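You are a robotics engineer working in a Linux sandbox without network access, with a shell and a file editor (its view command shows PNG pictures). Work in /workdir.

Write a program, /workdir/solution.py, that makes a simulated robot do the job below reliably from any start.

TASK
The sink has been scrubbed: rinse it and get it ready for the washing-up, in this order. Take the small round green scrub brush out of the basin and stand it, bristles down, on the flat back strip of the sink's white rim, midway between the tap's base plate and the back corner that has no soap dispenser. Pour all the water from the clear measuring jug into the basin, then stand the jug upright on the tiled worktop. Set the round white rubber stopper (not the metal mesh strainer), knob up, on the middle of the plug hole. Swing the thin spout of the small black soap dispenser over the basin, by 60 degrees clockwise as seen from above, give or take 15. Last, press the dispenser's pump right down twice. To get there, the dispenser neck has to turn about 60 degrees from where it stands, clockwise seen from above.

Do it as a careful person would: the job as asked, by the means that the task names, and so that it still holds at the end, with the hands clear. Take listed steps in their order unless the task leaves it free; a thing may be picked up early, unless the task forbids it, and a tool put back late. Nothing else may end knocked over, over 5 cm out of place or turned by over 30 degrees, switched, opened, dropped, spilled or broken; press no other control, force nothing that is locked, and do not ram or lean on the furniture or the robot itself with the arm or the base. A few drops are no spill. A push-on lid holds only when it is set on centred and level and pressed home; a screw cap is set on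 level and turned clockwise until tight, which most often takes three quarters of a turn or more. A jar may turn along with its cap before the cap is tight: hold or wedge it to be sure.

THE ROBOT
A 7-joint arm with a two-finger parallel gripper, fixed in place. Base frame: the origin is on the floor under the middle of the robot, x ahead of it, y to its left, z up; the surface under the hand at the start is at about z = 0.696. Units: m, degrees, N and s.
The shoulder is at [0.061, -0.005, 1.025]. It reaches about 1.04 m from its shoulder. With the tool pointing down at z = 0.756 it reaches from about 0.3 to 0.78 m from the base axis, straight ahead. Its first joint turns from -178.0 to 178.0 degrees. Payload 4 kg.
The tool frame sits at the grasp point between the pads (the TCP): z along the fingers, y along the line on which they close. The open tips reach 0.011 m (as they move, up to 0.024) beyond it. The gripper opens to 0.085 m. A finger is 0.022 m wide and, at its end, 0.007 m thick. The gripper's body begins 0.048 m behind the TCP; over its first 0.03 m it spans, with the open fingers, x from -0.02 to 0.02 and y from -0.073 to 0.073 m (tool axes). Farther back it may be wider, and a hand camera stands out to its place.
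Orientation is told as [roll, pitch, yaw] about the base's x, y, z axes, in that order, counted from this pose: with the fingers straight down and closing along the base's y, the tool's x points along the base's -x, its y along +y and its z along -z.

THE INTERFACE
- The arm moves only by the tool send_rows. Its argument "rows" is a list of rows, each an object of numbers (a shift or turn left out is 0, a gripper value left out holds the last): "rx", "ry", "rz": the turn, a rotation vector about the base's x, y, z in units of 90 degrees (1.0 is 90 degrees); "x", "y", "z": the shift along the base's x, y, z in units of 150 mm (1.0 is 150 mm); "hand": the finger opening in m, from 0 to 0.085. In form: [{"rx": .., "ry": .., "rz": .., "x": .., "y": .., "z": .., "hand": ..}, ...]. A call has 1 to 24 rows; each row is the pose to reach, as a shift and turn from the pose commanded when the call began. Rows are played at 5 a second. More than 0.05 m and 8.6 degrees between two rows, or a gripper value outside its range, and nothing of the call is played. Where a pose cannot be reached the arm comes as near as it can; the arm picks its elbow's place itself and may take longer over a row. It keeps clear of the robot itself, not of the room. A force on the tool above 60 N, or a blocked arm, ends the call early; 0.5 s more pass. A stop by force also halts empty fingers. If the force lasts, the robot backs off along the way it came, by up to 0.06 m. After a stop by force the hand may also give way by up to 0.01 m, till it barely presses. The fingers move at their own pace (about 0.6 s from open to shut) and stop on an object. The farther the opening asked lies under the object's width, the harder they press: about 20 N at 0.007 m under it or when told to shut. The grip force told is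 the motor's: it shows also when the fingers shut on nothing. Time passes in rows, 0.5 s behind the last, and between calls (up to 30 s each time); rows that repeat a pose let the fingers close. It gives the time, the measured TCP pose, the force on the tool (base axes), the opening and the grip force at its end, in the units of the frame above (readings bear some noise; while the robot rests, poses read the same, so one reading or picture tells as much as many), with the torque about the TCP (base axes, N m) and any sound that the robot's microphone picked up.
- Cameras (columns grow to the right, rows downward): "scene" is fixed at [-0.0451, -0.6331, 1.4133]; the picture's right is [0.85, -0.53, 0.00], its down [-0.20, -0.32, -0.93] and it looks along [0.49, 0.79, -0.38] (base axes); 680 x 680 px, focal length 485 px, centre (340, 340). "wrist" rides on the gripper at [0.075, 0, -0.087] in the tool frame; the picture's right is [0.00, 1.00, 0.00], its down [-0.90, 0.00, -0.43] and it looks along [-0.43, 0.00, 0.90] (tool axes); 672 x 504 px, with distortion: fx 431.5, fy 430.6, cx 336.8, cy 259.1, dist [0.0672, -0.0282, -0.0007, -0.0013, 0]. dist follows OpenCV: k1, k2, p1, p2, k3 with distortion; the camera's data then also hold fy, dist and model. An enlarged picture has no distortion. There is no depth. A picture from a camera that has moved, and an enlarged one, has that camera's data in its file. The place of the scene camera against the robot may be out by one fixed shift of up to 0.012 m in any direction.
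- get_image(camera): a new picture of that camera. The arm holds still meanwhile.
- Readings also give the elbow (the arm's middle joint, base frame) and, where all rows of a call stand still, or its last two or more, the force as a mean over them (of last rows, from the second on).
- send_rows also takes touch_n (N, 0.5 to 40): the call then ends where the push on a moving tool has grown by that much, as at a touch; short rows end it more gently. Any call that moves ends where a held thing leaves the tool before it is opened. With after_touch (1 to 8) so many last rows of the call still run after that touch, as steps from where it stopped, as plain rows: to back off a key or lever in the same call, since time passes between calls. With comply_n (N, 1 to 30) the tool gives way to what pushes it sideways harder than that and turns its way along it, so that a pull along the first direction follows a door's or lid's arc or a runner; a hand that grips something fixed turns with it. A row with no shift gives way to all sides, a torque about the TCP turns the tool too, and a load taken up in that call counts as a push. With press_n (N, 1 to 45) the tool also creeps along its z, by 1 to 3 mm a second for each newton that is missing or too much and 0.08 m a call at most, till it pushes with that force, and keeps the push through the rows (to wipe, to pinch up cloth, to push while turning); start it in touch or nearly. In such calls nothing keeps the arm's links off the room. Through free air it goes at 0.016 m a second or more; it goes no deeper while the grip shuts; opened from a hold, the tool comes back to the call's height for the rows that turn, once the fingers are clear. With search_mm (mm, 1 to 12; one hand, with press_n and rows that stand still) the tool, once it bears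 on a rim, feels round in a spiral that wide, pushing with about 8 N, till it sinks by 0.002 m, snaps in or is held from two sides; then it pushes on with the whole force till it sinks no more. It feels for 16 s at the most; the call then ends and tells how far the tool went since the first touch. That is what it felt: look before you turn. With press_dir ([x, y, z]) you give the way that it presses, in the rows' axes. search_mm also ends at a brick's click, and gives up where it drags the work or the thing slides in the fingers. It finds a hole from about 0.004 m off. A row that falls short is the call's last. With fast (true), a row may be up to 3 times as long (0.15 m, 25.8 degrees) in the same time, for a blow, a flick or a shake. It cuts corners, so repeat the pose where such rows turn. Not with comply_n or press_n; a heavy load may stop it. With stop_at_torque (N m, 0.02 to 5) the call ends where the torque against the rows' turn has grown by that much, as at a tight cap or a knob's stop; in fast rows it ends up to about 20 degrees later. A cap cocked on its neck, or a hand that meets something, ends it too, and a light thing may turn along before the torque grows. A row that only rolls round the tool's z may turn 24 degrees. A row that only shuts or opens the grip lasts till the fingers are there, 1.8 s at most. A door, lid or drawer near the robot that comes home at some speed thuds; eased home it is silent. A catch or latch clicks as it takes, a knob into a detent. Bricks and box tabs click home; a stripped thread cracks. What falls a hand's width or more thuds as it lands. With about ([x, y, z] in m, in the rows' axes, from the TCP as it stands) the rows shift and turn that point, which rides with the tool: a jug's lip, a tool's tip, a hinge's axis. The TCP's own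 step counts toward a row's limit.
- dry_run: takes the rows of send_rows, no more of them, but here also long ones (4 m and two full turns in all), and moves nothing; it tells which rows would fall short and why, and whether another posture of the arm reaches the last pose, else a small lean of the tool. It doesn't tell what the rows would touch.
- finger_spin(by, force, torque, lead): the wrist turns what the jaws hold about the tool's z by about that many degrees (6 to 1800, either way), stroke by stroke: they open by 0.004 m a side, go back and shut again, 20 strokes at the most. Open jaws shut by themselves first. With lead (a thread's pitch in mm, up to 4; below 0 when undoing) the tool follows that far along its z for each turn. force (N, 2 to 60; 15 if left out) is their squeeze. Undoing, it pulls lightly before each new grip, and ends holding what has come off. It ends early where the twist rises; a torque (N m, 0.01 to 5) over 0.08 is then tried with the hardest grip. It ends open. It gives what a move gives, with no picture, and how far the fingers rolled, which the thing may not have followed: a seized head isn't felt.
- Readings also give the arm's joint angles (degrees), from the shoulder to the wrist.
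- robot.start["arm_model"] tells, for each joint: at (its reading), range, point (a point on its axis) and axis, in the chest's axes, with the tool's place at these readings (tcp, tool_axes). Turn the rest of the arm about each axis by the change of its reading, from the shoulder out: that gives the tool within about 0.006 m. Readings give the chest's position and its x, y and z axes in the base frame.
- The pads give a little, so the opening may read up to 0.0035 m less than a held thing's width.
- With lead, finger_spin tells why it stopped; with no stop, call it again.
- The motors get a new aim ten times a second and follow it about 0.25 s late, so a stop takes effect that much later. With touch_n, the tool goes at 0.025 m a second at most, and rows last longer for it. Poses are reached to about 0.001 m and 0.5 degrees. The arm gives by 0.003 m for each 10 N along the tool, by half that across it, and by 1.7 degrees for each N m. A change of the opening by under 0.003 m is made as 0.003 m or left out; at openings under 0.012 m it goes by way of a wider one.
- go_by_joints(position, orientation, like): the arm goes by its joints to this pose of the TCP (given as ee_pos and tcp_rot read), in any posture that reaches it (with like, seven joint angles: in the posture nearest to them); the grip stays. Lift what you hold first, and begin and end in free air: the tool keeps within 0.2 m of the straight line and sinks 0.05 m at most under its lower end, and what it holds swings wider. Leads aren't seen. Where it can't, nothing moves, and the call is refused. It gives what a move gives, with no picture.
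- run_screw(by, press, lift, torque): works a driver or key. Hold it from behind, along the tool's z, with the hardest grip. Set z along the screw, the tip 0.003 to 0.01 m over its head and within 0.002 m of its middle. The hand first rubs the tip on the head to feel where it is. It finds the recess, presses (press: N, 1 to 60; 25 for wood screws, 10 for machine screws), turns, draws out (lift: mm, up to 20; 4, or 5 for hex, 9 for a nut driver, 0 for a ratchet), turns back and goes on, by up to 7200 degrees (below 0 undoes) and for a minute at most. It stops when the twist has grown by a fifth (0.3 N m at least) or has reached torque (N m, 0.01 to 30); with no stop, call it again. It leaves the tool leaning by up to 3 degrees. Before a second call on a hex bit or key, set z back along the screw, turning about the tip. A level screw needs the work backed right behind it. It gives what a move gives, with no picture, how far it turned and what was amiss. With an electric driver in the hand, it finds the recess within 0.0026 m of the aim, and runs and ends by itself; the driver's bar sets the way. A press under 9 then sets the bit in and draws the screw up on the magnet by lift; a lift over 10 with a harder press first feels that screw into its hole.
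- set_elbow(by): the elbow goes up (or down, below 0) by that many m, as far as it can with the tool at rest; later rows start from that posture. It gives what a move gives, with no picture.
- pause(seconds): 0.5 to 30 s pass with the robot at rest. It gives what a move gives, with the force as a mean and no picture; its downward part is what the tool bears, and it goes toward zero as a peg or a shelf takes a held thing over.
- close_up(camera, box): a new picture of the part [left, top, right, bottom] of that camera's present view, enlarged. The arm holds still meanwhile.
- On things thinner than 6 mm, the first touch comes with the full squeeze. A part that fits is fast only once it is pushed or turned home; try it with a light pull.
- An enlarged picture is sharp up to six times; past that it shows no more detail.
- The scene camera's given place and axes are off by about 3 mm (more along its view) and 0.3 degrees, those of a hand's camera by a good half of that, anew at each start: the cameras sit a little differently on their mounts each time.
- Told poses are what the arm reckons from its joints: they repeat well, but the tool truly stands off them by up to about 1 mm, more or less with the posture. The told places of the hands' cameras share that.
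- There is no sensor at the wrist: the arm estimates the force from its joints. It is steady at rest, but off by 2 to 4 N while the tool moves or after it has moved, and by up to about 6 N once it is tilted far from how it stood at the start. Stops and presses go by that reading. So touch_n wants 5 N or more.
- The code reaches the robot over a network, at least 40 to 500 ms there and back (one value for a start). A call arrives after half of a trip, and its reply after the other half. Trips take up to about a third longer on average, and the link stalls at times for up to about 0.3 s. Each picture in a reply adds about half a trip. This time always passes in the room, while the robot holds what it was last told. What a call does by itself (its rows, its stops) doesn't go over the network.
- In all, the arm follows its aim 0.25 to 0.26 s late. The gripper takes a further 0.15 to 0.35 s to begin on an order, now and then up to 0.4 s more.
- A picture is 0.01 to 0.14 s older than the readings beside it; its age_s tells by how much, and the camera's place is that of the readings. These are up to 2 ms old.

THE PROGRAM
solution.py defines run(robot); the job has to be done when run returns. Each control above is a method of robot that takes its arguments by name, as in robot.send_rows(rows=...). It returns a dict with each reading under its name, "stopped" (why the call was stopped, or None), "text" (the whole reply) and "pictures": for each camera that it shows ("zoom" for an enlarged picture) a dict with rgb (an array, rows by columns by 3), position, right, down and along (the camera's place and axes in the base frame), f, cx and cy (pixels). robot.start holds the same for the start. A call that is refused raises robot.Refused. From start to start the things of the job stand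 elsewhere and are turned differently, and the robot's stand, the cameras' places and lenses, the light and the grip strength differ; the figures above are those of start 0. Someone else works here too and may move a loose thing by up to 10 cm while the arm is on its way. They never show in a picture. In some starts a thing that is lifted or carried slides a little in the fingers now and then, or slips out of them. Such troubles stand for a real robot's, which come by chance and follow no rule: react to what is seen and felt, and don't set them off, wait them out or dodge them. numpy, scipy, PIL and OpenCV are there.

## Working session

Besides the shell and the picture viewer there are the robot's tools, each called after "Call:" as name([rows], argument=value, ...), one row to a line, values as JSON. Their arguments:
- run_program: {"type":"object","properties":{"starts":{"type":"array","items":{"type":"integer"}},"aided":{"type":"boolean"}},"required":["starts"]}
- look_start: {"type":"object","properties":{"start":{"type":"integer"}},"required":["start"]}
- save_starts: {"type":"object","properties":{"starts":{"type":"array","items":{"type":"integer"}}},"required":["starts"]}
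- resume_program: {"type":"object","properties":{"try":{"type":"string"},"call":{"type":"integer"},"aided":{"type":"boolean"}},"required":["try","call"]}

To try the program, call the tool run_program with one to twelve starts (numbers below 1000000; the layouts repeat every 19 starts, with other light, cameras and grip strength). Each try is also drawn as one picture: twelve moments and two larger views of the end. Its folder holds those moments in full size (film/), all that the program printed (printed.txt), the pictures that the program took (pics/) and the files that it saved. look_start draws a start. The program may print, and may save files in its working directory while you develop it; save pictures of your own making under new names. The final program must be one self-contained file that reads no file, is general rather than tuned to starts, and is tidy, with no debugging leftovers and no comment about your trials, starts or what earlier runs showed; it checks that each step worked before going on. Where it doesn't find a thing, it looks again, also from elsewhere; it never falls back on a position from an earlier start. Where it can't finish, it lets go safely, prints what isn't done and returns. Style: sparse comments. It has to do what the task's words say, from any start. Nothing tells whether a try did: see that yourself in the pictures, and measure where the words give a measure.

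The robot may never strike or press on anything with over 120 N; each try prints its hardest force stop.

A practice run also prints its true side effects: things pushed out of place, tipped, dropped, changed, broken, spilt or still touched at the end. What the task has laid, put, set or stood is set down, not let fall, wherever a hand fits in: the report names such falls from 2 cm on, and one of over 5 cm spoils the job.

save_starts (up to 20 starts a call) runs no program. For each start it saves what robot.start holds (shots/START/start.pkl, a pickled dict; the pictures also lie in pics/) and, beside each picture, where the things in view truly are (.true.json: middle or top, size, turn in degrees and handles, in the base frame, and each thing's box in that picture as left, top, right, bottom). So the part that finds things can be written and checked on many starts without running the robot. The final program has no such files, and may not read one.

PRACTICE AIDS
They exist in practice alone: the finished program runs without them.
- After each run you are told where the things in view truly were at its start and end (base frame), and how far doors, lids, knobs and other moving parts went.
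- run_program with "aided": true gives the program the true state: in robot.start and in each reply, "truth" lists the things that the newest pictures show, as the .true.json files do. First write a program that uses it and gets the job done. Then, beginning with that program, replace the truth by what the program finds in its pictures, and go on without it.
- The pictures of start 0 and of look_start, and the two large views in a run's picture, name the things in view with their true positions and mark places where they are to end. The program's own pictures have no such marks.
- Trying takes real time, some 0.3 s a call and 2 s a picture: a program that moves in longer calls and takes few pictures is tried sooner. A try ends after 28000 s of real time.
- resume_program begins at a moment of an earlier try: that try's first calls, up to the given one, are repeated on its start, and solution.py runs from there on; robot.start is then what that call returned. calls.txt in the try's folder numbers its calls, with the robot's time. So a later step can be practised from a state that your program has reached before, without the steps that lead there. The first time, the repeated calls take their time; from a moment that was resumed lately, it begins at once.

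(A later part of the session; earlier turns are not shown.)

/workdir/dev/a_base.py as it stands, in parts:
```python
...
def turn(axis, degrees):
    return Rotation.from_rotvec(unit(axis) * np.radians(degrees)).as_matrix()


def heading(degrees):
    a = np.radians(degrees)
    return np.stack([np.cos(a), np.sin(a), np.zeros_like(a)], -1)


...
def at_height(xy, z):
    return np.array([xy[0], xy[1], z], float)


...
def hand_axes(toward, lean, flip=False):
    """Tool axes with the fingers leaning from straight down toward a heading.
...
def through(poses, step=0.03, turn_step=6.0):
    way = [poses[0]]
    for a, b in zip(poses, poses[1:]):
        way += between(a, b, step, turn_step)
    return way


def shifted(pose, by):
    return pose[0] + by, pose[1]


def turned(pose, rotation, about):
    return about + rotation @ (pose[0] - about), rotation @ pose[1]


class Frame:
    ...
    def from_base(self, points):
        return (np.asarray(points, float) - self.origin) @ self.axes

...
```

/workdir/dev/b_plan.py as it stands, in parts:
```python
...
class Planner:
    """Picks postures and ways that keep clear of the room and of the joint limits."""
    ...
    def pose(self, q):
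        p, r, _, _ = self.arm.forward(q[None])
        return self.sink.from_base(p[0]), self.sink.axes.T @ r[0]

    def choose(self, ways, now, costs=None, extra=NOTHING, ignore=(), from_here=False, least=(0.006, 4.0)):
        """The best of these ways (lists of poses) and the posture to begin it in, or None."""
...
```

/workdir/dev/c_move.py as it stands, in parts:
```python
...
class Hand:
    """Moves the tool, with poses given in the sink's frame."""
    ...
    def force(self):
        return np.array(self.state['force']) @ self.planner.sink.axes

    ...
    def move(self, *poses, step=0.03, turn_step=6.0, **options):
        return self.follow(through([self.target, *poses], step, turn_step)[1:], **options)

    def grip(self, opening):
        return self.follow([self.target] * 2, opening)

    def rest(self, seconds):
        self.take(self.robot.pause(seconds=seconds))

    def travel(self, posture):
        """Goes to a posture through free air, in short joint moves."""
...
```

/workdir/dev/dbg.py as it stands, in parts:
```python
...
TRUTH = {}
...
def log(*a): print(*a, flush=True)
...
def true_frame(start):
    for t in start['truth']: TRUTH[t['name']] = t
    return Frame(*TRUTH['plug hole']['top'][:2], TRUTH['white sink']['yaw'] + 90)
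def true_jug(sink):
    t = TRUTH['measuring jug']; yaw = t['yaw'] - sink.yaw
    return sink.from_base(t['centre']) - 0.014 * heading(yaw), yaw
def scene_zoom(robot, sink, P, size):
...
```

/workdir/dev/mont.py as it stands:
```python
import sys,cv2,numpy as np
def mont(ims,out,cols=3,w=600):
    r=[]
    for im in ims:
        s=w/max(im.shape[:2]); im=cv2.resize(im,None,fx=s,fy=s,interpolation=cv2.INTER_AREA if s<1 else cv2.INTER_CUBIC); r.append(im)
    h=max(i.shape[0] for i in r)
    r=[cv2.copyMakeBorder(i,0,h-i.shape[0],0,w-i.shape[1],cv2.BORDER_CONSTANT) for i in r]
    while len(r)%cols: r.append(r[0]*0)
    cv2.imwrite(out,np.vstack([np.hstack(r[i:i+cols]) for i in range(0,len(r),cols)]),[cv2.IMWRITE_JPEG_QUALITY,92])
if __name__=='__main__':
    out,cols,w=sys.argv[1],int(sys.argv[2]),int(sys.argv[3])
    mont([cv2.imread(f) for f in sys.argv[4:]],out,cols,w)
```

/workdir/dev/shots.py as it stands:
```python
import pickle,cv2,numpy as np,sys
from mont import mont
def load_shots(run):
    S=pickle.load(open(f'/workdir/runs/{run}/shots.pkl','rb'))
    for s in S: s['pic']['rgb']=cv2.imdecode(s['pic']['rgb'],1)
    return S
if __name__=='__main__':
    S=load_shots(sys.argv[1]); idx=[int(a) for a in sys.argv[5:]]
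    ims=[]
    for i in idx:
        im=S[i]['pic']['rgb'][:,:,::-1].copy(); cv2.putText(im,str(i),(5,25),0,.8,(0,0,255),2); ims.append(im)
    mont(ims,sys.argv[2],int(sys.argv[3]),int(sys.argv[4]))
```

View /workdir/my/a.jpg

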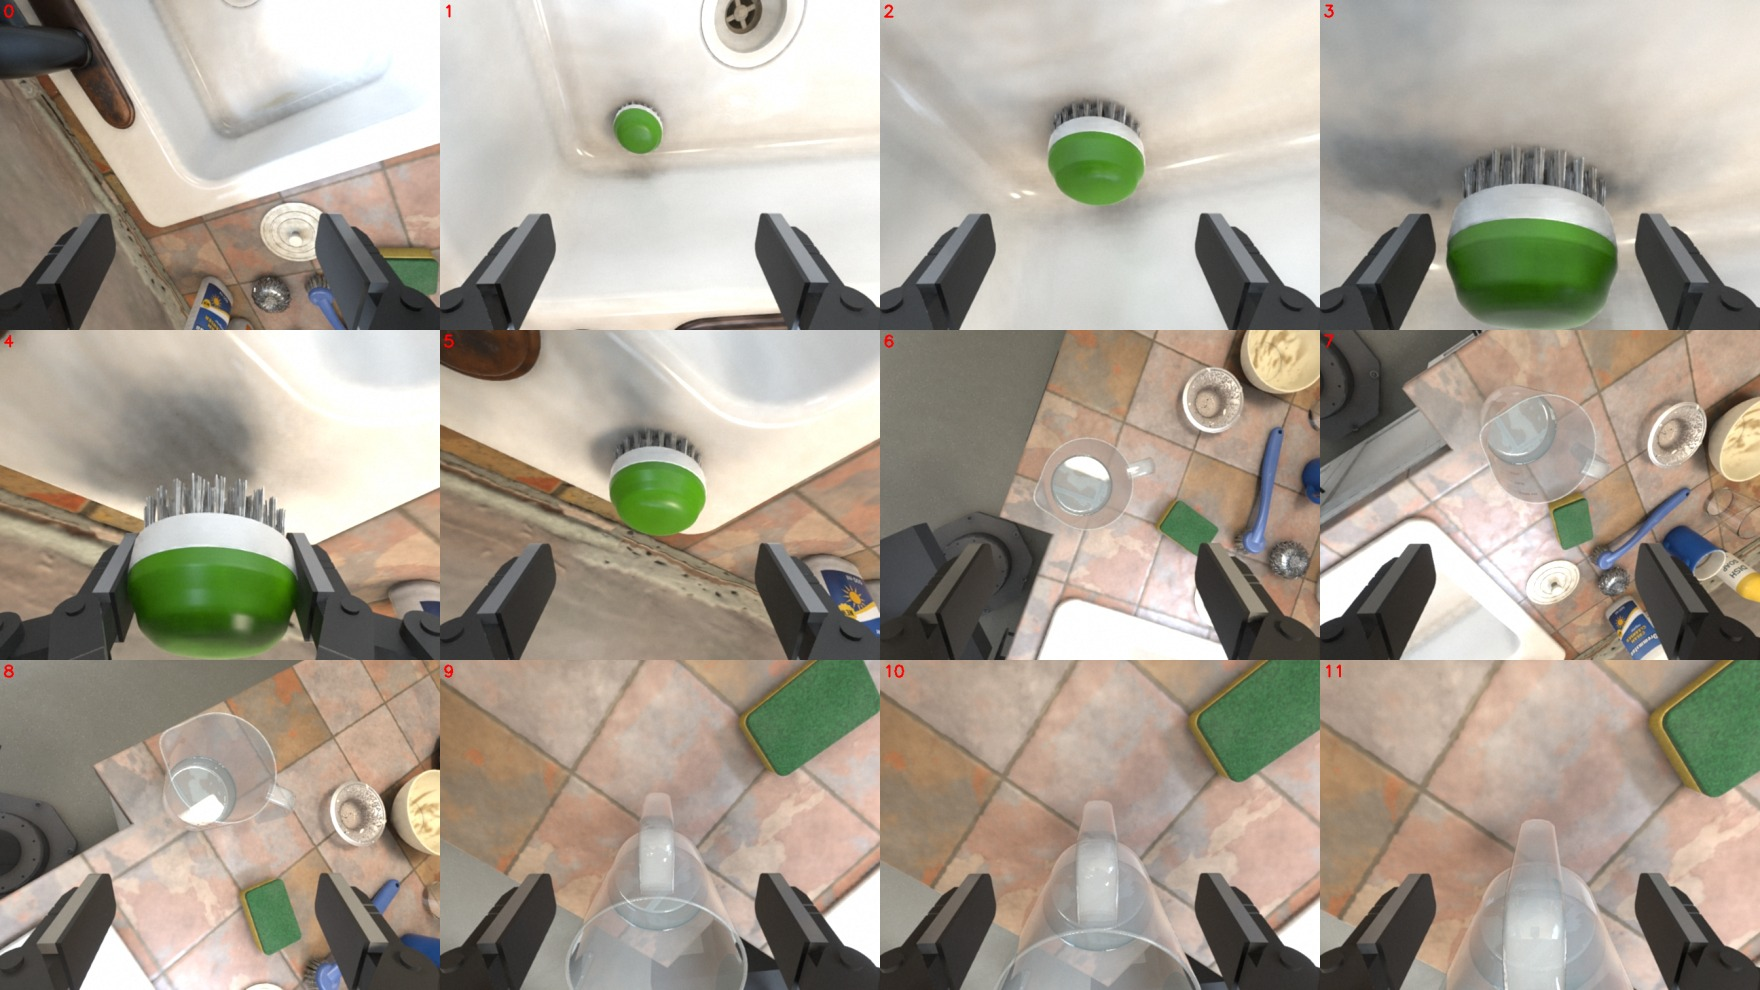

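View /workdir/my/b.jpg

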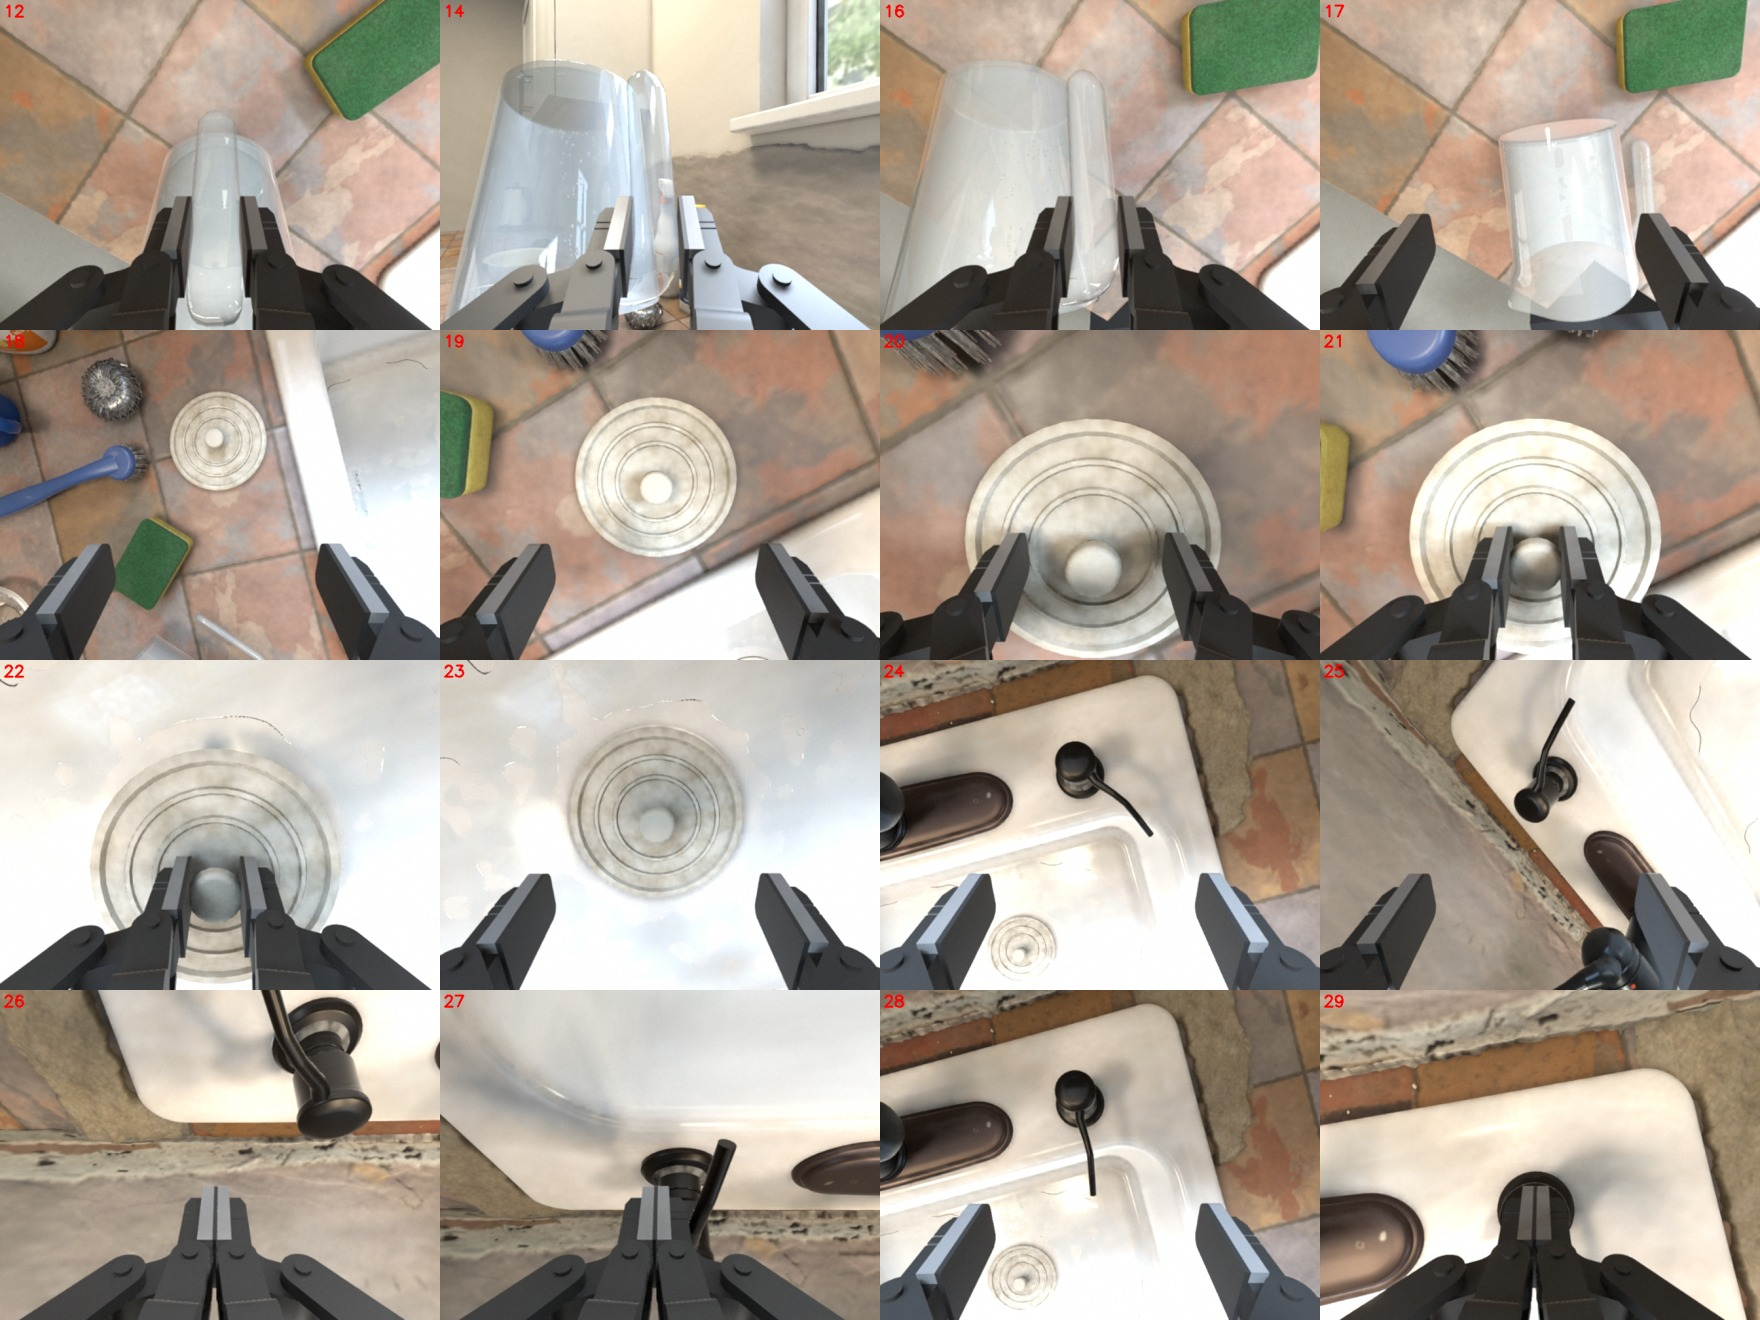

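```bash
cd /workdir && awk '/##### jug/,/##### stopper/' runs/005_start11/printed.txt | grep -v "hop off" | tail -32 | sed -E "s/ +/ /g; s/\['mean force[^']*'\]//" | cut -c1-230; cd dev; python3 - <<'E'
from shots import *
S=load_shots('005_start11')
for i in (11,12,13,14,15,16,17):
    t=S[i]['truth']['measuring jug']; print(i,'jug' if 'measuring jug' in S[i]['seen'] else '-',t)
ims=[S[i]['pic']['rgb'][:,:,::-1][130:480,170:520] for i in (13,15)]
mont(ims,'../my/a.jpg',2,800)
E
```

```text
 t 73.1 [-0.2044 0.5892 1.1002] z [ 0.07 0.05 -1. ] q [ 4 33 -22 54 14 91 -31] F [-0.6 1.4 -0.5] T [-0.09, 0.11, -0.2] gap 0.0852 0.2 
shot 9 wrist
 t 75.2 [-0.2048 0.5897 1.0721] z [ 0.07 0.05 -1. ] q [ 4 33 -22 59 14 86 -31] F [0.8 0.2 2. ] T [0.21, 0.13, -0.11] gap 0.0847 0.1 
shot 10 wrist
 t 78.2 [-0.2042 0.5894 1.0218] z [ 0.07 0.05 -1. ] q [ 3 34 -22 67 15 77 -32] F [0.6 1.3 2.6] T [0.03, 0.28, -0.08] gap 0.0847 0.0 
shot 11 wrist
 t 80.4 [-0.2046 0.5897 1.0225] z [ 0.07 0.05 -1. ] q [ 3 34 -22 67 15 77 -32] F [0.9 1.3 5. ] T [0.07, 0.37, -0.11] gap 0.0221 36.8 
 t 82.2 [-0.2046 0.5894 1.0824] z [ 0.07 0.05 -1. ] q [ 4 33 -22 58 14 87 -31] F [ 1.3 1.8 -4.6] T [0.13, 0.1, -0.32] gap 0.0221 36.5 
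shot 12 wrist
 t 87.8 [0.051 0.3164 1.0817] z [ 0.05 0.07 -1. ] q [-36 37 -24 50 12 91 33] F [-0.4 2.5 -3.2] T [-0.04, 0.08, -0.15] gap 0.0209 36.5 
 t 89.5 [0.0509 0.3168 1.0816] z [ 0.05 0.07 -1. ] q [-36 37 -24 50 12 91 33] F [ 0.1 2.3 -4.2] T [-0.19, 0.07, -0.09] gap 0.0209 37.1 
 t 92.4 [0.0404 0.2991 1.1431] z [ 0.36 0.61 -0.71] q [-76 21 -45 86 -24 52 63] F [ 0.7 2.7 -1.6] T [-0.16, 0.32, -0.24] gap 0.0209 37.0 
 t 97.9 [0.0077 0.2413 1.1357] z [ 0.49 0.84 -0.23] q [-113 42 -74 112 -60 35 118] F [ 2.1 2.9 -1.6] T [0.08, 0.28, 0.12] gap 0.0209 36.9 
 t 99.7 [-0.0037 0.223 1.1443] z [ 0.5 0.86 -0.09] q [-117 51 -78 116 -65 33 128] F [ 3.7 3.9 -1.8] T [0.07, 0.05, -0.07] gap 0.0209 36.8 
shot 13 scene
 t 103.9 [-0.0482 0.1461 1.1492] z [0.45 0.77 0.45] q [-123 85 -79 121 -65 43 154] F [ 1.3 3.8 -4. ] T [0.38, -0.29, -0.3] gap 0.0209 36.8 
 t 107.6 [-0.0483 0.1463 1.1493] z [0.45 0.77 0.45] q [-123 85 -79 121 -65 43 154] F [ 1.2 3.6 -4.1] T [0.39, -0.3, -0.3] gap 0.0209 36.6 
shot 14 wrist
shot 15 scene
 t 113.7 [0.0514 0.3178 1.1149] z [ 0.18 0.31 -0.93] q [-49 29 -32 63 2 75 38] F [ 0.8 0.2 -0.7] T [0.03, 0.24, -0.09] gap 0.0209 37.0 
 t 115.1 [0.0505 0.3169 1.0817] z [ 0.04 0.07 -1. ] q [-36 38 -25 49 12 91 32] F [ 0.7 1.1 -0.7] T [-0.02, 0.06, -0.13] gap 0.0209 36.6 
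 t 116.8 [0.0507 0.3171 1.0821] z [ 0.04 0.07 -1. ] q [-36 38 -25 49 12 91 32] F [ 0.5 0.6 -0.7] T [-0.08, 0.02, -0.16] gap 0.0209 36.6 
 t 121.8 [-0.2046 0.5894 1.0819] z [ 0.07 0.05 -1. ] q [ 5 33 -21 58 14 87 -30] F [ 0.4 0.8 -2.3] T [-0.06, 0.01, -0.08] gap 0.0209 37.1 
shot 16 wrist
 t 123.5 [-0.2044 0.589 1.0763] z [ 0.07 0.06 -1. ] q [ 5 33 -21 59 14 86 -30] F [ 0.3 0.3 -0.1] T [0.06, 0.03, -0.11] gap 0.0209 36.5 stopped in row 2: the force on the tool changed by as much as was asked; the commanded pose now
bore 0.054300000000000015
 t 125.4 [-0.2047 0.5894 1.0763] z [ 0.07 0.06 -1. ] q [ 5 33 -21 59 14 86 -30] F [ 0.4 0.3 -0.4] T [0.08, -0.01, -0.12] gap 0.0852 0.0 
 t 126.4 [-0.2053 0.5899 1.0996] z [ 0.07 0.06 -1. ] q [ 5 33 -21 54 14 90 -30] F [ 0.2 2.6 -0.8] T [-0.16, 0.28, -0.3] gap 0.0852 0.0 
 t 127.5 [-0.2053 0.5897 1.0998] z [ 0.07 0.06 -1. ] q [ 5 33 -21 54 14 90 -30] F [ 0.6 2.7 -0.5] T [-0.15, 0.28, -0.29] gap 0.0852 0.0 
shot 17 wrist
choice (np.int64(0), array([ 51., -16., 21., 92., 12., 74., -12.]), np.float64(0.44), np.float64(0.045), 20)
##### stopper
11 jug {'name': 'measuring jug', 'centre': [0.526, 0.146, 0.975], 'size': [0.173, 0.12, 0.145], 'yaw': -8.0, 'tilt': 0, 'foot_top_z': [0.903, 1.048], 'handles': [[0.605, 0.135, 0.983]]}
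12 jug {'name': 'measuring jug', 'centre': [0.55, 0.143, 0.997], 'size': [0.173, 0.12, 0.145], 'yaw': -8.0, 'tilt': 31, 'foot_top_z': [0.891, 1.104], 'handles': [[0.615, 0.133, 1.045]]}
13 jug {'name': 'measuring jug', 'centre': [0.547, -0.194, 1.119], 'size': [0.173, 0.12, 0.145], 'yaw': -114.0, 'tilt': 132, 'foot_top_z': [0.992, 1.246], 'handles': [[0.516, -0.255, 1.162]]}
14 jug {'name': 'measuring jug', 'centre': [0.462, -0.217, 1.17], 'size': [0.173, 0.12, 0.145], 'yaw': -125.0, 'tilt': 164, 'foot_top_z': [1.071, 1.269], 'handles': [[0.416, -0.281, 1.182]]}
15 jug {'name': 'measuring jug', 'centre': [0.462, -0.217, 1.17], 'size': [0.173, 0.12, 0.145], 'yaw': -125.0, 'tilt': 164, 'foot_top_z': [1.071, 1.269], 'handles': [[0.416, -0.281, 1.182]]}
16 jug {'name': 'measuring jug', 'centre': [0.596, 0.189, 0.999], 'size': [0.173, 0.12, 0.145], 'yaw': -60.0, 'tilt': 53, 'foot_top_z': [0.872, 1.126], 'handles': [[0.623, 0.134, 1.051]]}
17 jug {'name': 'measuring jug', 'centre': [0.54, 0.105, 0.951], 'size': [0.173, 0.12, 0.145], 'yaw': -92.0, 'tilt': 86, 'foot_top_z': [0.854, 1.049], 'handles': [[0.531, 0.033, 0.916]]}
```

View /workdir/my/a.jpg

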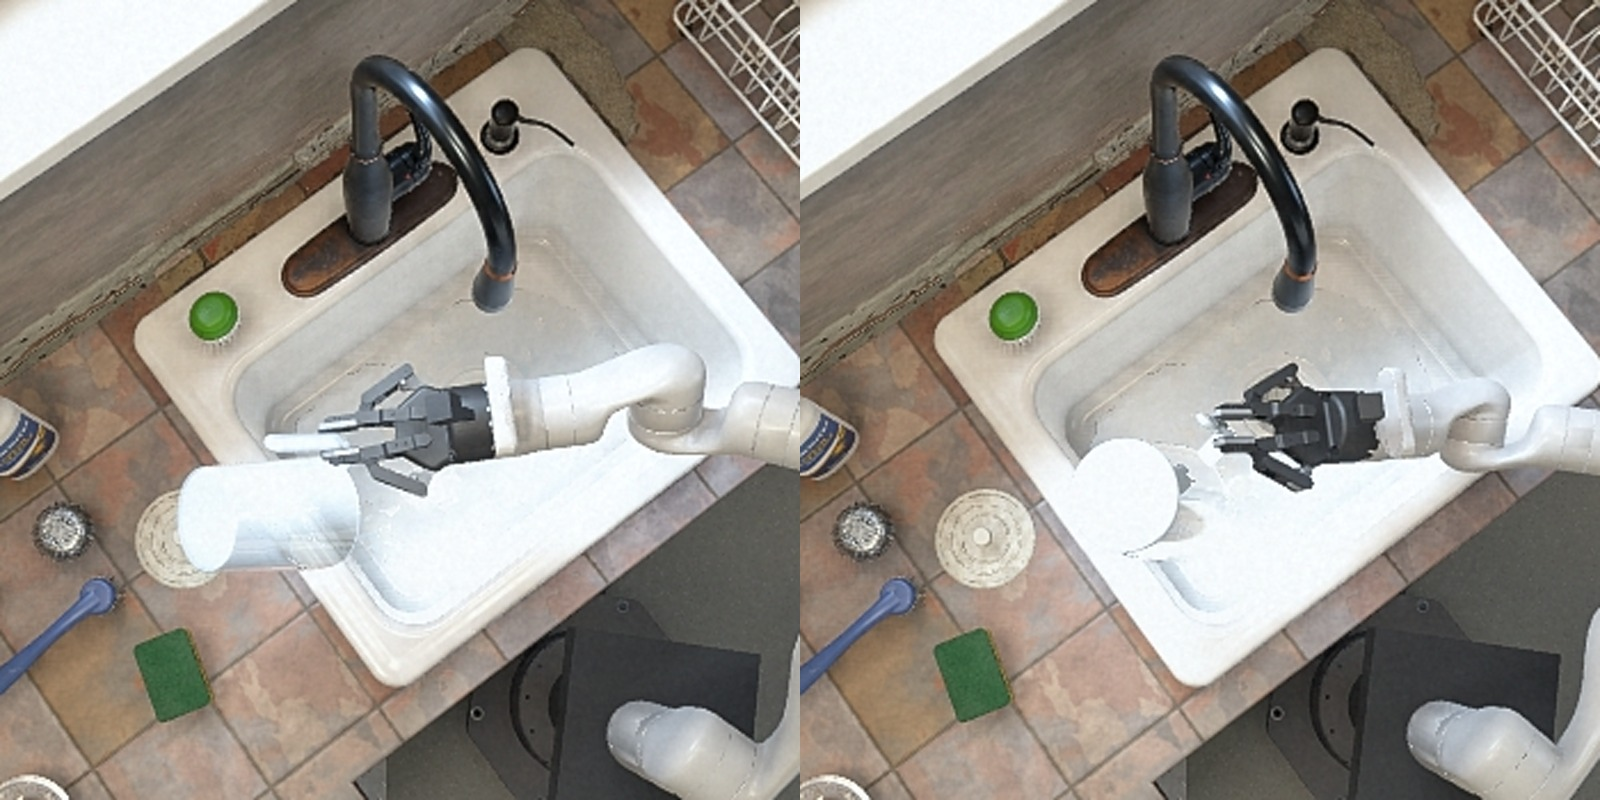

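```bash
cd /workdir && cat dev/e2.py dev/e3.py | cut -c1-220; grep -h -o "gap 0.0[0-9]* [0-9.]*" runs/003*/printed.txt runs/004*/printed.txt | sort | uniq -c | sort -k3 | awk '$4>5' | head -30; cat runs/005_start11/calls.txt | sed -n 18,45p | cut -c1-100
```

```text
def run(robot):
    a=Arm(robot); k=Kin(robot.start); log=[]
    def rec(kind,extra=None):
        log.append((kind,a.p.copy(),a.R.copy(),dict((x,a.last[x]) for x in ('joint angles','ee_pos','tcp_rot','clock','elbow')),extra))
    rec('start')
    def J(q):
        p,R,_=k.fk(np.radians(q))
        try: r=a.joints(p,R,q); print('   wanted',q,p.round(4)); rec('joints',q)
        except robot.Refused as e: print('refused',q,e)
    def steps(dp,dR,n,rows=2):
        for i in range(n):
            a.go(a.p+np.array(dp),dR@a.R,step=np.linalg.norm(dp)/rows+1e-6 if np.any(dp) else 1); rec('rows')
    J([20,5,0,85,0,90,100]); print(a.last['text'])
    steps([0,0,0],np.eye(3),3)
    steps([0,.05,0],np.eye(3),4)
    steps([0,0,0],Rz(14),4)
    steps([0,0,0],turn([0,1,0],-10),3)
    J([60,20,50,85,-20,80,60])
    steps([0,0,0],np.eye(3),3)
    steps([0,-.04,0],np.eye(3),4)
    steps([0,0,0],turn([1,0,0],-10),3)
    J([20,5,0,85,0,90,100])
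    J([20,5,0,85,0,90,-100])
    J([20,5,0,85,0,90,-95])
    J([-20,25,-60,85,30,90,-95])
    steps([0,0,0],np.eye(3),2)
    steps([0,.04,0],np.eye(3),4)
    J([20,5,0,85,0,90,-95])
    J([20,5,0,85,150,-90,60])
    steps([0,.04,0],np.eye(3),2)
    J([120,-5,100,85,0,90,60])
    r=a.note(robot.set_elbow(by=-0.02)); rec('elbow')
    pickle.dump((robot.start['arm_model'],log),open('log.pkl','wb'))
MODE='G1'; LEAN=40; SQUEEZE=0.001
def run(robot):
    pl=Planner(robot.start); pl.sink=true_frame(robot.start); h=Hand(robot,pl)
    c,yaw=true_jug(pl.sink); d=heading(yaw)
    pl.room.things['jug']=(c,.11,1.05)
    def report(tag):
        scene_zoom(robot,pl.sink,h.pose[0]-d*.05,.4); t=TRUTH['measuring jug']; log(tag,pl.sink.from_base(t['centre']),t['yaw'],t['tilt'],t['foot_top_z'])
    for mode,lean,sq in [('G1',40,0.0),('G1',40,0.001),('G1',70,0.001),('G4',0,0.001)]:
        log('=====',mode,lean,sq)
        c,yaw=true_jug(pl.sink); d=heading(yaw)
        ways=[]
        for flip in (False,True):
            if mode=='G1':
                R=hand_axes(yaw+180,lean,flip); g=(at_height(c+d*.092,1.015 if lean<60 else 1.0),R)
            else:
                R=hand_axes(yaw+90,0,flip); g=(at_height(c+d*.078,1.008),R)
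            ways.append(through([shifted(g,-R[:,2]*.07),g,shifted(g,Z*.03)]))
        t=time.time(); ch=pl.choose(ways,h.posture,ignore=('jug',)); log(ch,time.time()-t)
        if ch is None: continue
        w=ways[ch.index]; g=shifted(w[-1],-Z*.03)
        log(h.travel(ch.posture))
        h.move(g,touch_n=8); h.grip(sq); h.rest(.5); report('gripped')
        h.move(shifted(g,Z*.03),step=.01); h.rest(1); report('lifted')
        h.rest(5); report('held')
        h.move(shifted(g,Z*.0),step=.005,touch_n=8); h.grip(.085); h.move(w[0]); report('released')
      1 gap 0.0216 44.1
      1 gap 0.0216 44.2
      2 gap 0.0216 44.4
      2 gap 0.0216 44.6
      4 gap 0.0216 44.7
      1 gap 0.0216 44.8
      3 gap 0.0216 44.9
      1 gap 0.0216 45.0
      2 gap 0.0216 45.3
      1 gap 0.0216 45.5
      1 gap 0.0504 43.4
      1 gap 0.0504 43.5
      2 gap 0.0504 43.7
      1 gap 0.0504 44.1
      1 gap 0.0504 44.3
18 38.7 s send_rows
19 41.8 s send_rows
20 43.3 s send_rows
21 44.5 s send_rows
22 44.7 s get_image
23 50.5 s go_by_joints
24 56.0 s go_by_joints
25 56.1 s get_image
26 58.5 s go_by_joints
27 58.7 s get_image
28 60.7 s go_by_joints
29 62.5 s go_by_joints
30 62.6 s get_image
31 66.0 s go_by_joints
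32 69.0 s go_by_joints
33 70.3 s go_by_joints
34 71.5 s go_by_joints
35 73.1 s go_by_joints
36 73.3 s get_image
37 75.2 s send_rows
38 75.4 s get_image
39 78.2 s send_rows
40 78.4 s get_image
41 80.4 s send_rows
42 82.2 s send_rows
43 82.5 s get_image
44 87.8 s send_rows
45 89.5 s pause
```

```bash
cd /workdir && cat > dev/e4.py <<'E'
def rim_hold(jug, phi, lean, flip, depth=0.03):
    c, yaw = jug
    out = heading(yaw + phi)
    axes = hand_axes(yaw + phi + (90 if lean >= 0 else -90), abs(lean), flip)
    r = 0.080 if phi == 0 else 0.057
    return (at_height(c + r * out, 1.047 - depth), axes)
def run(robot):
    pl=Planner(robot.start); pl.sink=true_frame(robot.start); h=Hand(robot,pl)
    def report(tag):
        scene_zoom(robot,pl.sink,h.pose[0],.5); t=TRUTH['measuring jug']; log('REPORT',tag,pl.sink.from_base(t['centre']).round(3),t['yaw'],t['tilt'],t['foot_top_z'],'gap',h.gap,h.state['grip_force'],'F',h.force.round(1))
    for phi,lean,depth in [(0,0,.035),(0,35,.03),(0,-35,.03),(0,55,.025),(0,-55,.025),(90,0,.03),(90,40,.025),(90,-40,.025),(-90,40,.025),(-90,-40,.025),(50,0,.03),(50,35,.025),(-50,35,.025)]:
        c,yaw=true_jug(pl.sink)
        if TRUTH['measuring jug']['tilt']>3: break
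        pl.room.things['jug']=(c,.11,1.05)
        log('=====',phi,lean,depth)
        ways=[]; keys=[]
        for flip in (False,True):
            g=rim_hold((c,yaw),phi,lean,flip,depth)
            up=shifted(g,Z*.05); sp=heading(yaw+180); lip=at_height(c+.0725*sp,1.097)
            tilt=[turned(up,turn(np.cross(Z,sp),a),lip) for a in (15,30,45)]
            keys.append([shifted(g,Z*.07),g,up]+tilt); ways.append(through(keys[-1]))
        ch=pl.choose(ways,h.posture,ignore=('jug',))
        if ch is None: log('REPORT no plan'); continue
        k=keys[ch.index]
        if not h.travel(ch.posture): log('REPORT no travel'); continue
        op=.085 if phi==0 else .045
        h.grip(op)
        h.move(k[1],touch_n=10); h.grip(0.0); report('gripped')
        h.move(k[2],step=.01); h.rest(1); report('lifted')
        h.move(*k[3:],turn_step=4); h.rest(2); report('tilted')
        h.move(*k[-2:1:-1],turn_step=4); report('back')
        h.move(shifted(k[1],.012*Z),step=.01); h.move(shifted(k[1],-.003*Z),step=.002,touch_n=8); h.grip(op); h.move(k[0]); h.grip(.085); report('released')
E
cat dev/a_base.py dev/dbg.py dev/b_plan.py dev/c_move.py dev/e4.py > solution.py
```

```text
(no output)
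```

Call:
run_program(starts=[11], aided=true)

```text
start 11: the program ran to its end; ended at 310 s after 192 calls; force stops 0; side effects: none; picture: runs/006_start11/film.png
truly, at the start (base frame, m): palm scrub brush middle [0.31, -0.604, 0.723], turned -1.0 degrees; sink ledge top [0.677, -0.429, 0.915], turned -135.0 degrees; measuring jug middle [0.526, 0.146, 0.975], turned -8.0 degrees; white sink middle [0.392, -0.464, 0.673], turned -135.0 degrees; tiled worktop top [1.124, 0.389, 0.903], turned -135.0 degrees; rubber sink stopper middle [0.672, -0.163, 0.917], turned -135.0 degrees; plug hole top [0.328, -0.426, 0.696], turned -135.0 degrees; soap pump middle [0.359, -0.725, 0.961], slid to -0.0 (shut 0.0, open 0.013); tap spout middle [0.432, -0.502, 1.256], turned to 0.0 degrees (shut 0.0, open 55.0)
truly, at the end (base frame, m): palm scrub brush middle [0.31, -0.604, 0.723], turned -1.0 degrees; sink ledge top [0.677, -0.429, 0.915], turned -135.0 degrees; measuring jug middle [0.575, 0.176, 0.975], turned -38.0 degrees; white sink middle [0.392, -0.464, 0.673], turned -135.0 degrees; tiled worktop top [1.124, 0.389, 0.903], turned -135.0 degrees; rubber sink stopper middle [0.672, -0.163, 0.917], turned -135.0 degrees; plug hole top [0.328, -0.426, 0.696], turned -135.0 degrees; soap pump middle [0.359, -0.725, 0.961], slid to -0.0 (shut 0.0, open 0.013); sponge middle [0.654, -0.003, 0.919]; mesh sink strainer middle [0.787, 0.186, 0.918], turned -135.0 degrees; dish brush middle [0.82, -0.007, 0.923], turned -131.0 degrees; top drawer middle [0.758, 0.119, 0.767], slid to 0.0 (shut 0.0, open 0.64); cereal bowl middle [0.919, 0.212, 0.937], turned -135.0 degrees; steel scourer middle [0.813, -0.148, 0.92], turned -135.0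 degrees; mug middle [0.93, -0.039, 0.95], turned -165.0 degrees
truly, parts that move: soap pump slides from 0 (shut) to 13 (open) mm: -0 at the start, -0 to -0 on the way, -0 at the end; tap spout turns from 0 (shut) to 55 (open) degrees: 0 at the start, 0 to 0 on the way, 0 at the end; cream cleanser flip lid turns from 0 (shut) to 150 (open) degrees: -0 at the start, -0 to -0 on the way, -0 at the end; top drawer slides from 0 (shut) to 640 (open) mm: 0 at the start, 0 to 0 on the way, 0 at the end
8 107  77  67 -82] F [1.1 3.8 1.1] T [0.55, 0.25, -0.32] gap 0.0103 36.9  ['mean force: [2.84, 0.86, 1.29]']
REPORT gripped [-0.257  0.605  0.976] -38.0 0 [0.903, 1.049] gap 0.0103 36.9 F [1.1 3.8 1.1]
 t 290.6 [-0.2306  0.5665  1.0714] z [ 0.41  0.4  -0.82] q [-32  38 -93 101  72  72 -75] F [ 1.8  0.6 -5.5] T [0.0, 0.1, -0.1] gap 0.0091 37.4  
 t 292.2 [-0.2308  0.5665  1.0718] z [ 0.41  0.4  -0.82] q [-32  38 -93 101  72  72 -75] F [ 1.8  0.6 -5.6] T [0.08, 0.12, -0.15] gap 0.0091 37.0  ['mean force: [1.68, -0.94, -5.6]']
REPORT lifted [-0.254  0.602  1.022] -37.0 4 [0.943, 1.101] gap 0.0091 37.0 F [ 1.8  0.6 -5.6]
 t 295.7 [-0.245   0.5658  1.1562] z [ 0.86  0.43 -0.27] q [ -4  26 -70 117 101  89 -95] F [ 1.5  2.2 -5.4] T [-0.02, 0.15, -0.42] gap 0.0091 37.2  
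 t 298.4 [-0.2449  0.5658  1.1561] z [ 0.86  0.43 -0.27] q [ -4  26 -70 117 101  89 -96] F [ 1.2  2.2 -5.2] T [0.05, 0.26, -0.44] gap 0.0091 37.3  ['mean force: [2.45, 0.62, -5.26]']
REPORT tilted [-0.227  0.605  1.107] -35.0 48 [0.99, 1.224] gap 0.0091 37.3 F [ 1.2  2.2 -5.2]
 t 301.9 [-0.2312  0.5671  1.0716] z [ 0.42  0.4  -0.82] q [-33  37 -91 101  72  70 -75] F [ 0.4  1.4 -4.6] T [-0.12, 0.18, -0.15] gap 0.0091 37.1  
REPORT back [-0.254  0.602  1.022] -37.0 4 [0.943, 1.101] gap 0.0091 37.1 F [ 0.4  1.4 -4.6]
 t 303.6 [-0.2312  0.5667  1.0337] z [ 0.41  0.4  -0.82] q [-31  38 -87 106  75  66 -80] F [ 2.5  2.4 -3.5] T [-0.08, 0.39, -0.18] gap 0.0091 36.7  
 t 305.7 [-0.2304  0.5666  1.0273] z [ 0.4   0.4  -0.83] q [-32  39 -87 106  75  65 -80] F [ 0.6  2.5 -2.5] T [-0.07, 0.34, -0.08] gap 0.0091 36.6 stopped in row 7: the force on the tool changed by as much as was asked; the commanded pose now lies on the row's line, as far along as the tool got ["stopped in row 7: the force on the tool changed by as much as was asked; the commanded pose now lies on the row's line, as far along as the tool got"]
 t 307.2 [-0.2309  0.5665  1.0273] z [ 0.41  0.4  -0.82] q [-31  39 -87 107  76  65 -81] F [ 1.5  1.6 -0.6] T [0.16, 0.28, -0.22] gap 0.0449 0.0  ['mean force: [1.87, 0.28, -0.75]']
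 t 308.4 [-0.2321  0.5665  1.0927] z [ 0.42  0.4  -0.82] q [-33  35 -92  98  69  72 -72] F [ 1.9  2.1 -0.4] T [0.22, 0.18, -0.19] gap 0.0449 0.0  
 t 309.9 [-0.2321  0.5666  1.0924] z [ 0.42  0.39 -0.82] q [-33  35 -92  98  69  72 -72] F [ 2.   1.8 -0.4] T [0.23, 0.18, -0.17] gap 0.0847 0.1  ['mean force: [2.67, -0.05, -0.44]']
REPORT released [-0.251  0.6    0.975] -38.0 0 [0.903, 1.048] gap 0.0847 0.1 F [ 2.   1.8 -0.4]
```

```bash
cd /workdir && grep -E "^(REPORT|=====)" runs/006_start11/printed.txt | sed -E "s/ +/ /g; s/REPORT//" | cut -c1-110
```

```text
===== 0 0 0.035
 gripped [-0.262 0.546 0.976] -8.0 1 [0.902, 1.051] gap 0.0504 35.5 F [ 1.1 -0.3 3.7]
 lifted [-0.26 0.547 1.022] -8.0 1 [0.947, 1.096] gap 0.0492 32.8 F [ 0.4 1.2 -4.1]
 tilted [-0.24 0.564 1.109] -8.0 46 [0.995, 1.222] gap 0.0492 32.8 F [ 1.8 2.5 -4.3]
 back [-0.261 0.548 1.022] -8.0 1 [0.948, 1.096] gap 0.0492 32.8 F [ 1.4 0.7 -2.7]
 released [-0.26 0.548 0.975] -8.0 0 [0.903, 1.048] gap 0.0852 0.0 F [ 0.5 1.2 -1.1]
===== 0 35 0.03
 gripped [-0.254 0.548 0.978] -6.0 4 [0.898, 1.058] gap 0.0533 36.4 F [ 1.1 -0.7 4.8]
 lifted [-0.261 0.561 1.012] -11.0 11 [0.927, 1.097] gap 0.0487 36.1 F [ 0.9 0.1 -5.5]
 tilted [-0.235 0.581 1.102] -12.0 48 [0.98, 1.223] gap 0.0487 35.4 F [ 1.6 1.4 -6.4]
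 back [-0.261 0.561 1.011] -11.0 11 [0.926, 1.097] gap 0.0487 35.7 F [ 0.6 -0.3 -4. ]
 released [-0.257 0.572 0.975] -21.0 0 [0.903, 1.048] gap 0.0852 0.1 F [ 0.3 0.4 -1.1]
===== 0 -35 0.03
 no plan
===== 0 55 0.025
 gripped [-0.255 0.571 0.979] -17.0 8 [0.894, 1.064] gap 0.0456 36.2 F [4.2 1. 5.7]
 lifted [-0.262 0.581 1.009] -20.0 11 [0.918, 1.099] gap 0.0437 35.6 F [ 0.8 -0.2 -6.4]
 tilted [-0.231 0.593 1.095] -21.0 33 [0.982, 1.208] gap 0.0415 35.8 F [ 2. 1.6 -4.6]
 back [-0.262 0.583 1.003] -23.0 8 [0.916, 1.09] gap 0.0403 31.5 F [ 1.5 -0.4 -3.3]
 released [-0.26 0.588 0.975] -40.0 0 [0.903, 1.048] gap 0.0852 0.1 F [ 1.2 1.8 -1. ]
===== 0 -55 0.025
 no plan
===== 90 0 0.03
 gripped [-0.26 0.589 0.977] -40.0 1 [0.902, 1.051] gap 0.0053 35.6 F [ 1. -2.1 2.6]
 lifted [-0.26 0.593 1.022] -40.0 4 [0.945, 1.098] gap 0.0053 35.6 F [ 1.1 1.7 -4.9]
 tilted [-0.232 0.595 1.105] -40.0 45 [0.99, 1.221] gap 0.0053 35.2 F [ 0.6 1.9 -6.5]
 back [-0.26 0.593 1.022] -40.0 4 [0.945, 1.099] gap 0.0053 35.4 F [ 3.2 1.9 -2.3]
 released [-0.26 0.595 0.975] -40.0 0 [0.903, 1.048] gap 0.0847 0.0 F [1.2 1.8 0.6]
===== 90 40 0.025
 no plan
===== 90 -40 0.025
 gripped [-0.264 0.598 0.976] -44.0 0 [0.903, 1.049] gap 0.0137 36.4 F [1.3 0.9 3.2]
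 lifted [-0.265 0.602 1.021] -45.0 4 [0.943, 1.1] gap 0.012 36.3 F [ 1.2 1.9 -4.9]
 tilted [-0.236 0.604 1.101] -47.0 47 [0.983, 1.219] gap 0.0115 37.0 F [ 2.9 2.3 -8. ]
 back [-0.264 0.602 1.022] -45.0 4 [0.943, 1.101] gap 0.0115 37.0 F [ 1.3 1.6 -4.6]
 released [-0.264 0.605 0.975] -43.0 0 [0.903, 1.048] gap 0.0852 0.1 F [ 2. 2.4 -1.1]
===== -90 40 0.025
 gripped [-0.269 0.602 0.977] -38.0 1 [0.902, 1.051] gap 0.0132 36.6 F [1.1 3.5 3.6]
 lifted [-0.268 0.599 1.021] -37.0 4 [0.942, 1.1] gap 0.0115 36.5 F [ 1.1 1.1 -6.2]
 tilted [-0.239 0.6 1.101] -34.0 48 [0.982, 1.22] gap 0.0115 36.6 F [ 1.6 2.3 -6.6]
 back [-0.268 0.599 1.021] -37.0 5 [0.941, 1.102] gap 0.0115 36.8 F [ 0.4 1.2 -5.2]
 released [-0.267 0.595 0.975] -40.0 0 [0.903, 1.048] gap 0.0847 0.1 F [ 0.8 1.6 -1.4]
===== -90 -40 0.025
 no plan
===== 50 0 0.03
 gripped [-0.264 0.598 0.978] -38.0 2 [0.901, 1.054] gap 0.0053 34.9 F [ 0.3 -0.1 2.9]
 lifted [-0.263 0.6 1.023] -38.0 5 [0.942, 1.103] gap 0.0053 35.0 F [ 0.8 0.8 -5.9]
 tilted [-0.237 0.602 1.108] -38.0 47 [0.994, 1.222] gap 0.0053 35.1 F [ 0.9 1.8 -6. ]
 back [-0.263 0.6 1.022] -38.0 4 [0.942, 1.103] gap 0.0053 34.9 F [ 2. -0.1 -3.5]
 released [-0.262 0.601 0.975] -38.0 0 [0.903, 1.048] gap 0.0847 0.0 F [ 0.9 0.5 -0.7]
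===== 50 35 0.025
 gripped [-0.256 0.604 0.976] -34.0 1 [0.902, 1.05] gap 0.012 35.8 F [-0.5 0.4 2.5]
 lifted [-0.258 0.607 1.022] -36.0 5 [0.944, 1.099] gap 0.0089 36.6 F [ 1.1 -0.1 -5.6]
 tilted [-0.231 0.61 1.107] -35.0 44 [0.993, 1.221] gap 0.0089 36.8 F [ 1.4 0.8 -3.9]
 back [-0.257 0.607 1.021] -36.0 5 [0.944, 1.099] gap 0.0089 36.7 F [-0.1 0.6 -2.7]
 released [-0.257 0.609 0.975] -41.0 0 [0.903, 1.048] gap 0.0852 0.0 F [ 0.8 1.3 -0.2]
===== -50 35 0.025
 gripped [-0.257 0.605 0.976] -38.0 0 [0.903, 1.049] gap 0.0103 36.9 F [1.1 3.8 1.1]
 lifted [-0.254 0.602 1.022] -37.0 4 [0.943, 1.101] gap 0.0091 37.0 F [ 1.8 0.6 -5.6]
 tilted [-0.227 0.605 1.107] -35.0 48 [0.99, 1.224] gap 0.0091 37.3 F [ 1.2 2.2 -5.2]
 back [-0.254 0.602 1.022] -37.0 4 [0.943, 1.101] gap 0.0091 37.1 F [ 0.4 1.4 -4.6]
 released [-0.251 0.6 0.975] -38.0 0 [0.903, 1.048] gap 0.0847 0.1 F [ 2. 1.8 -0.4]
```

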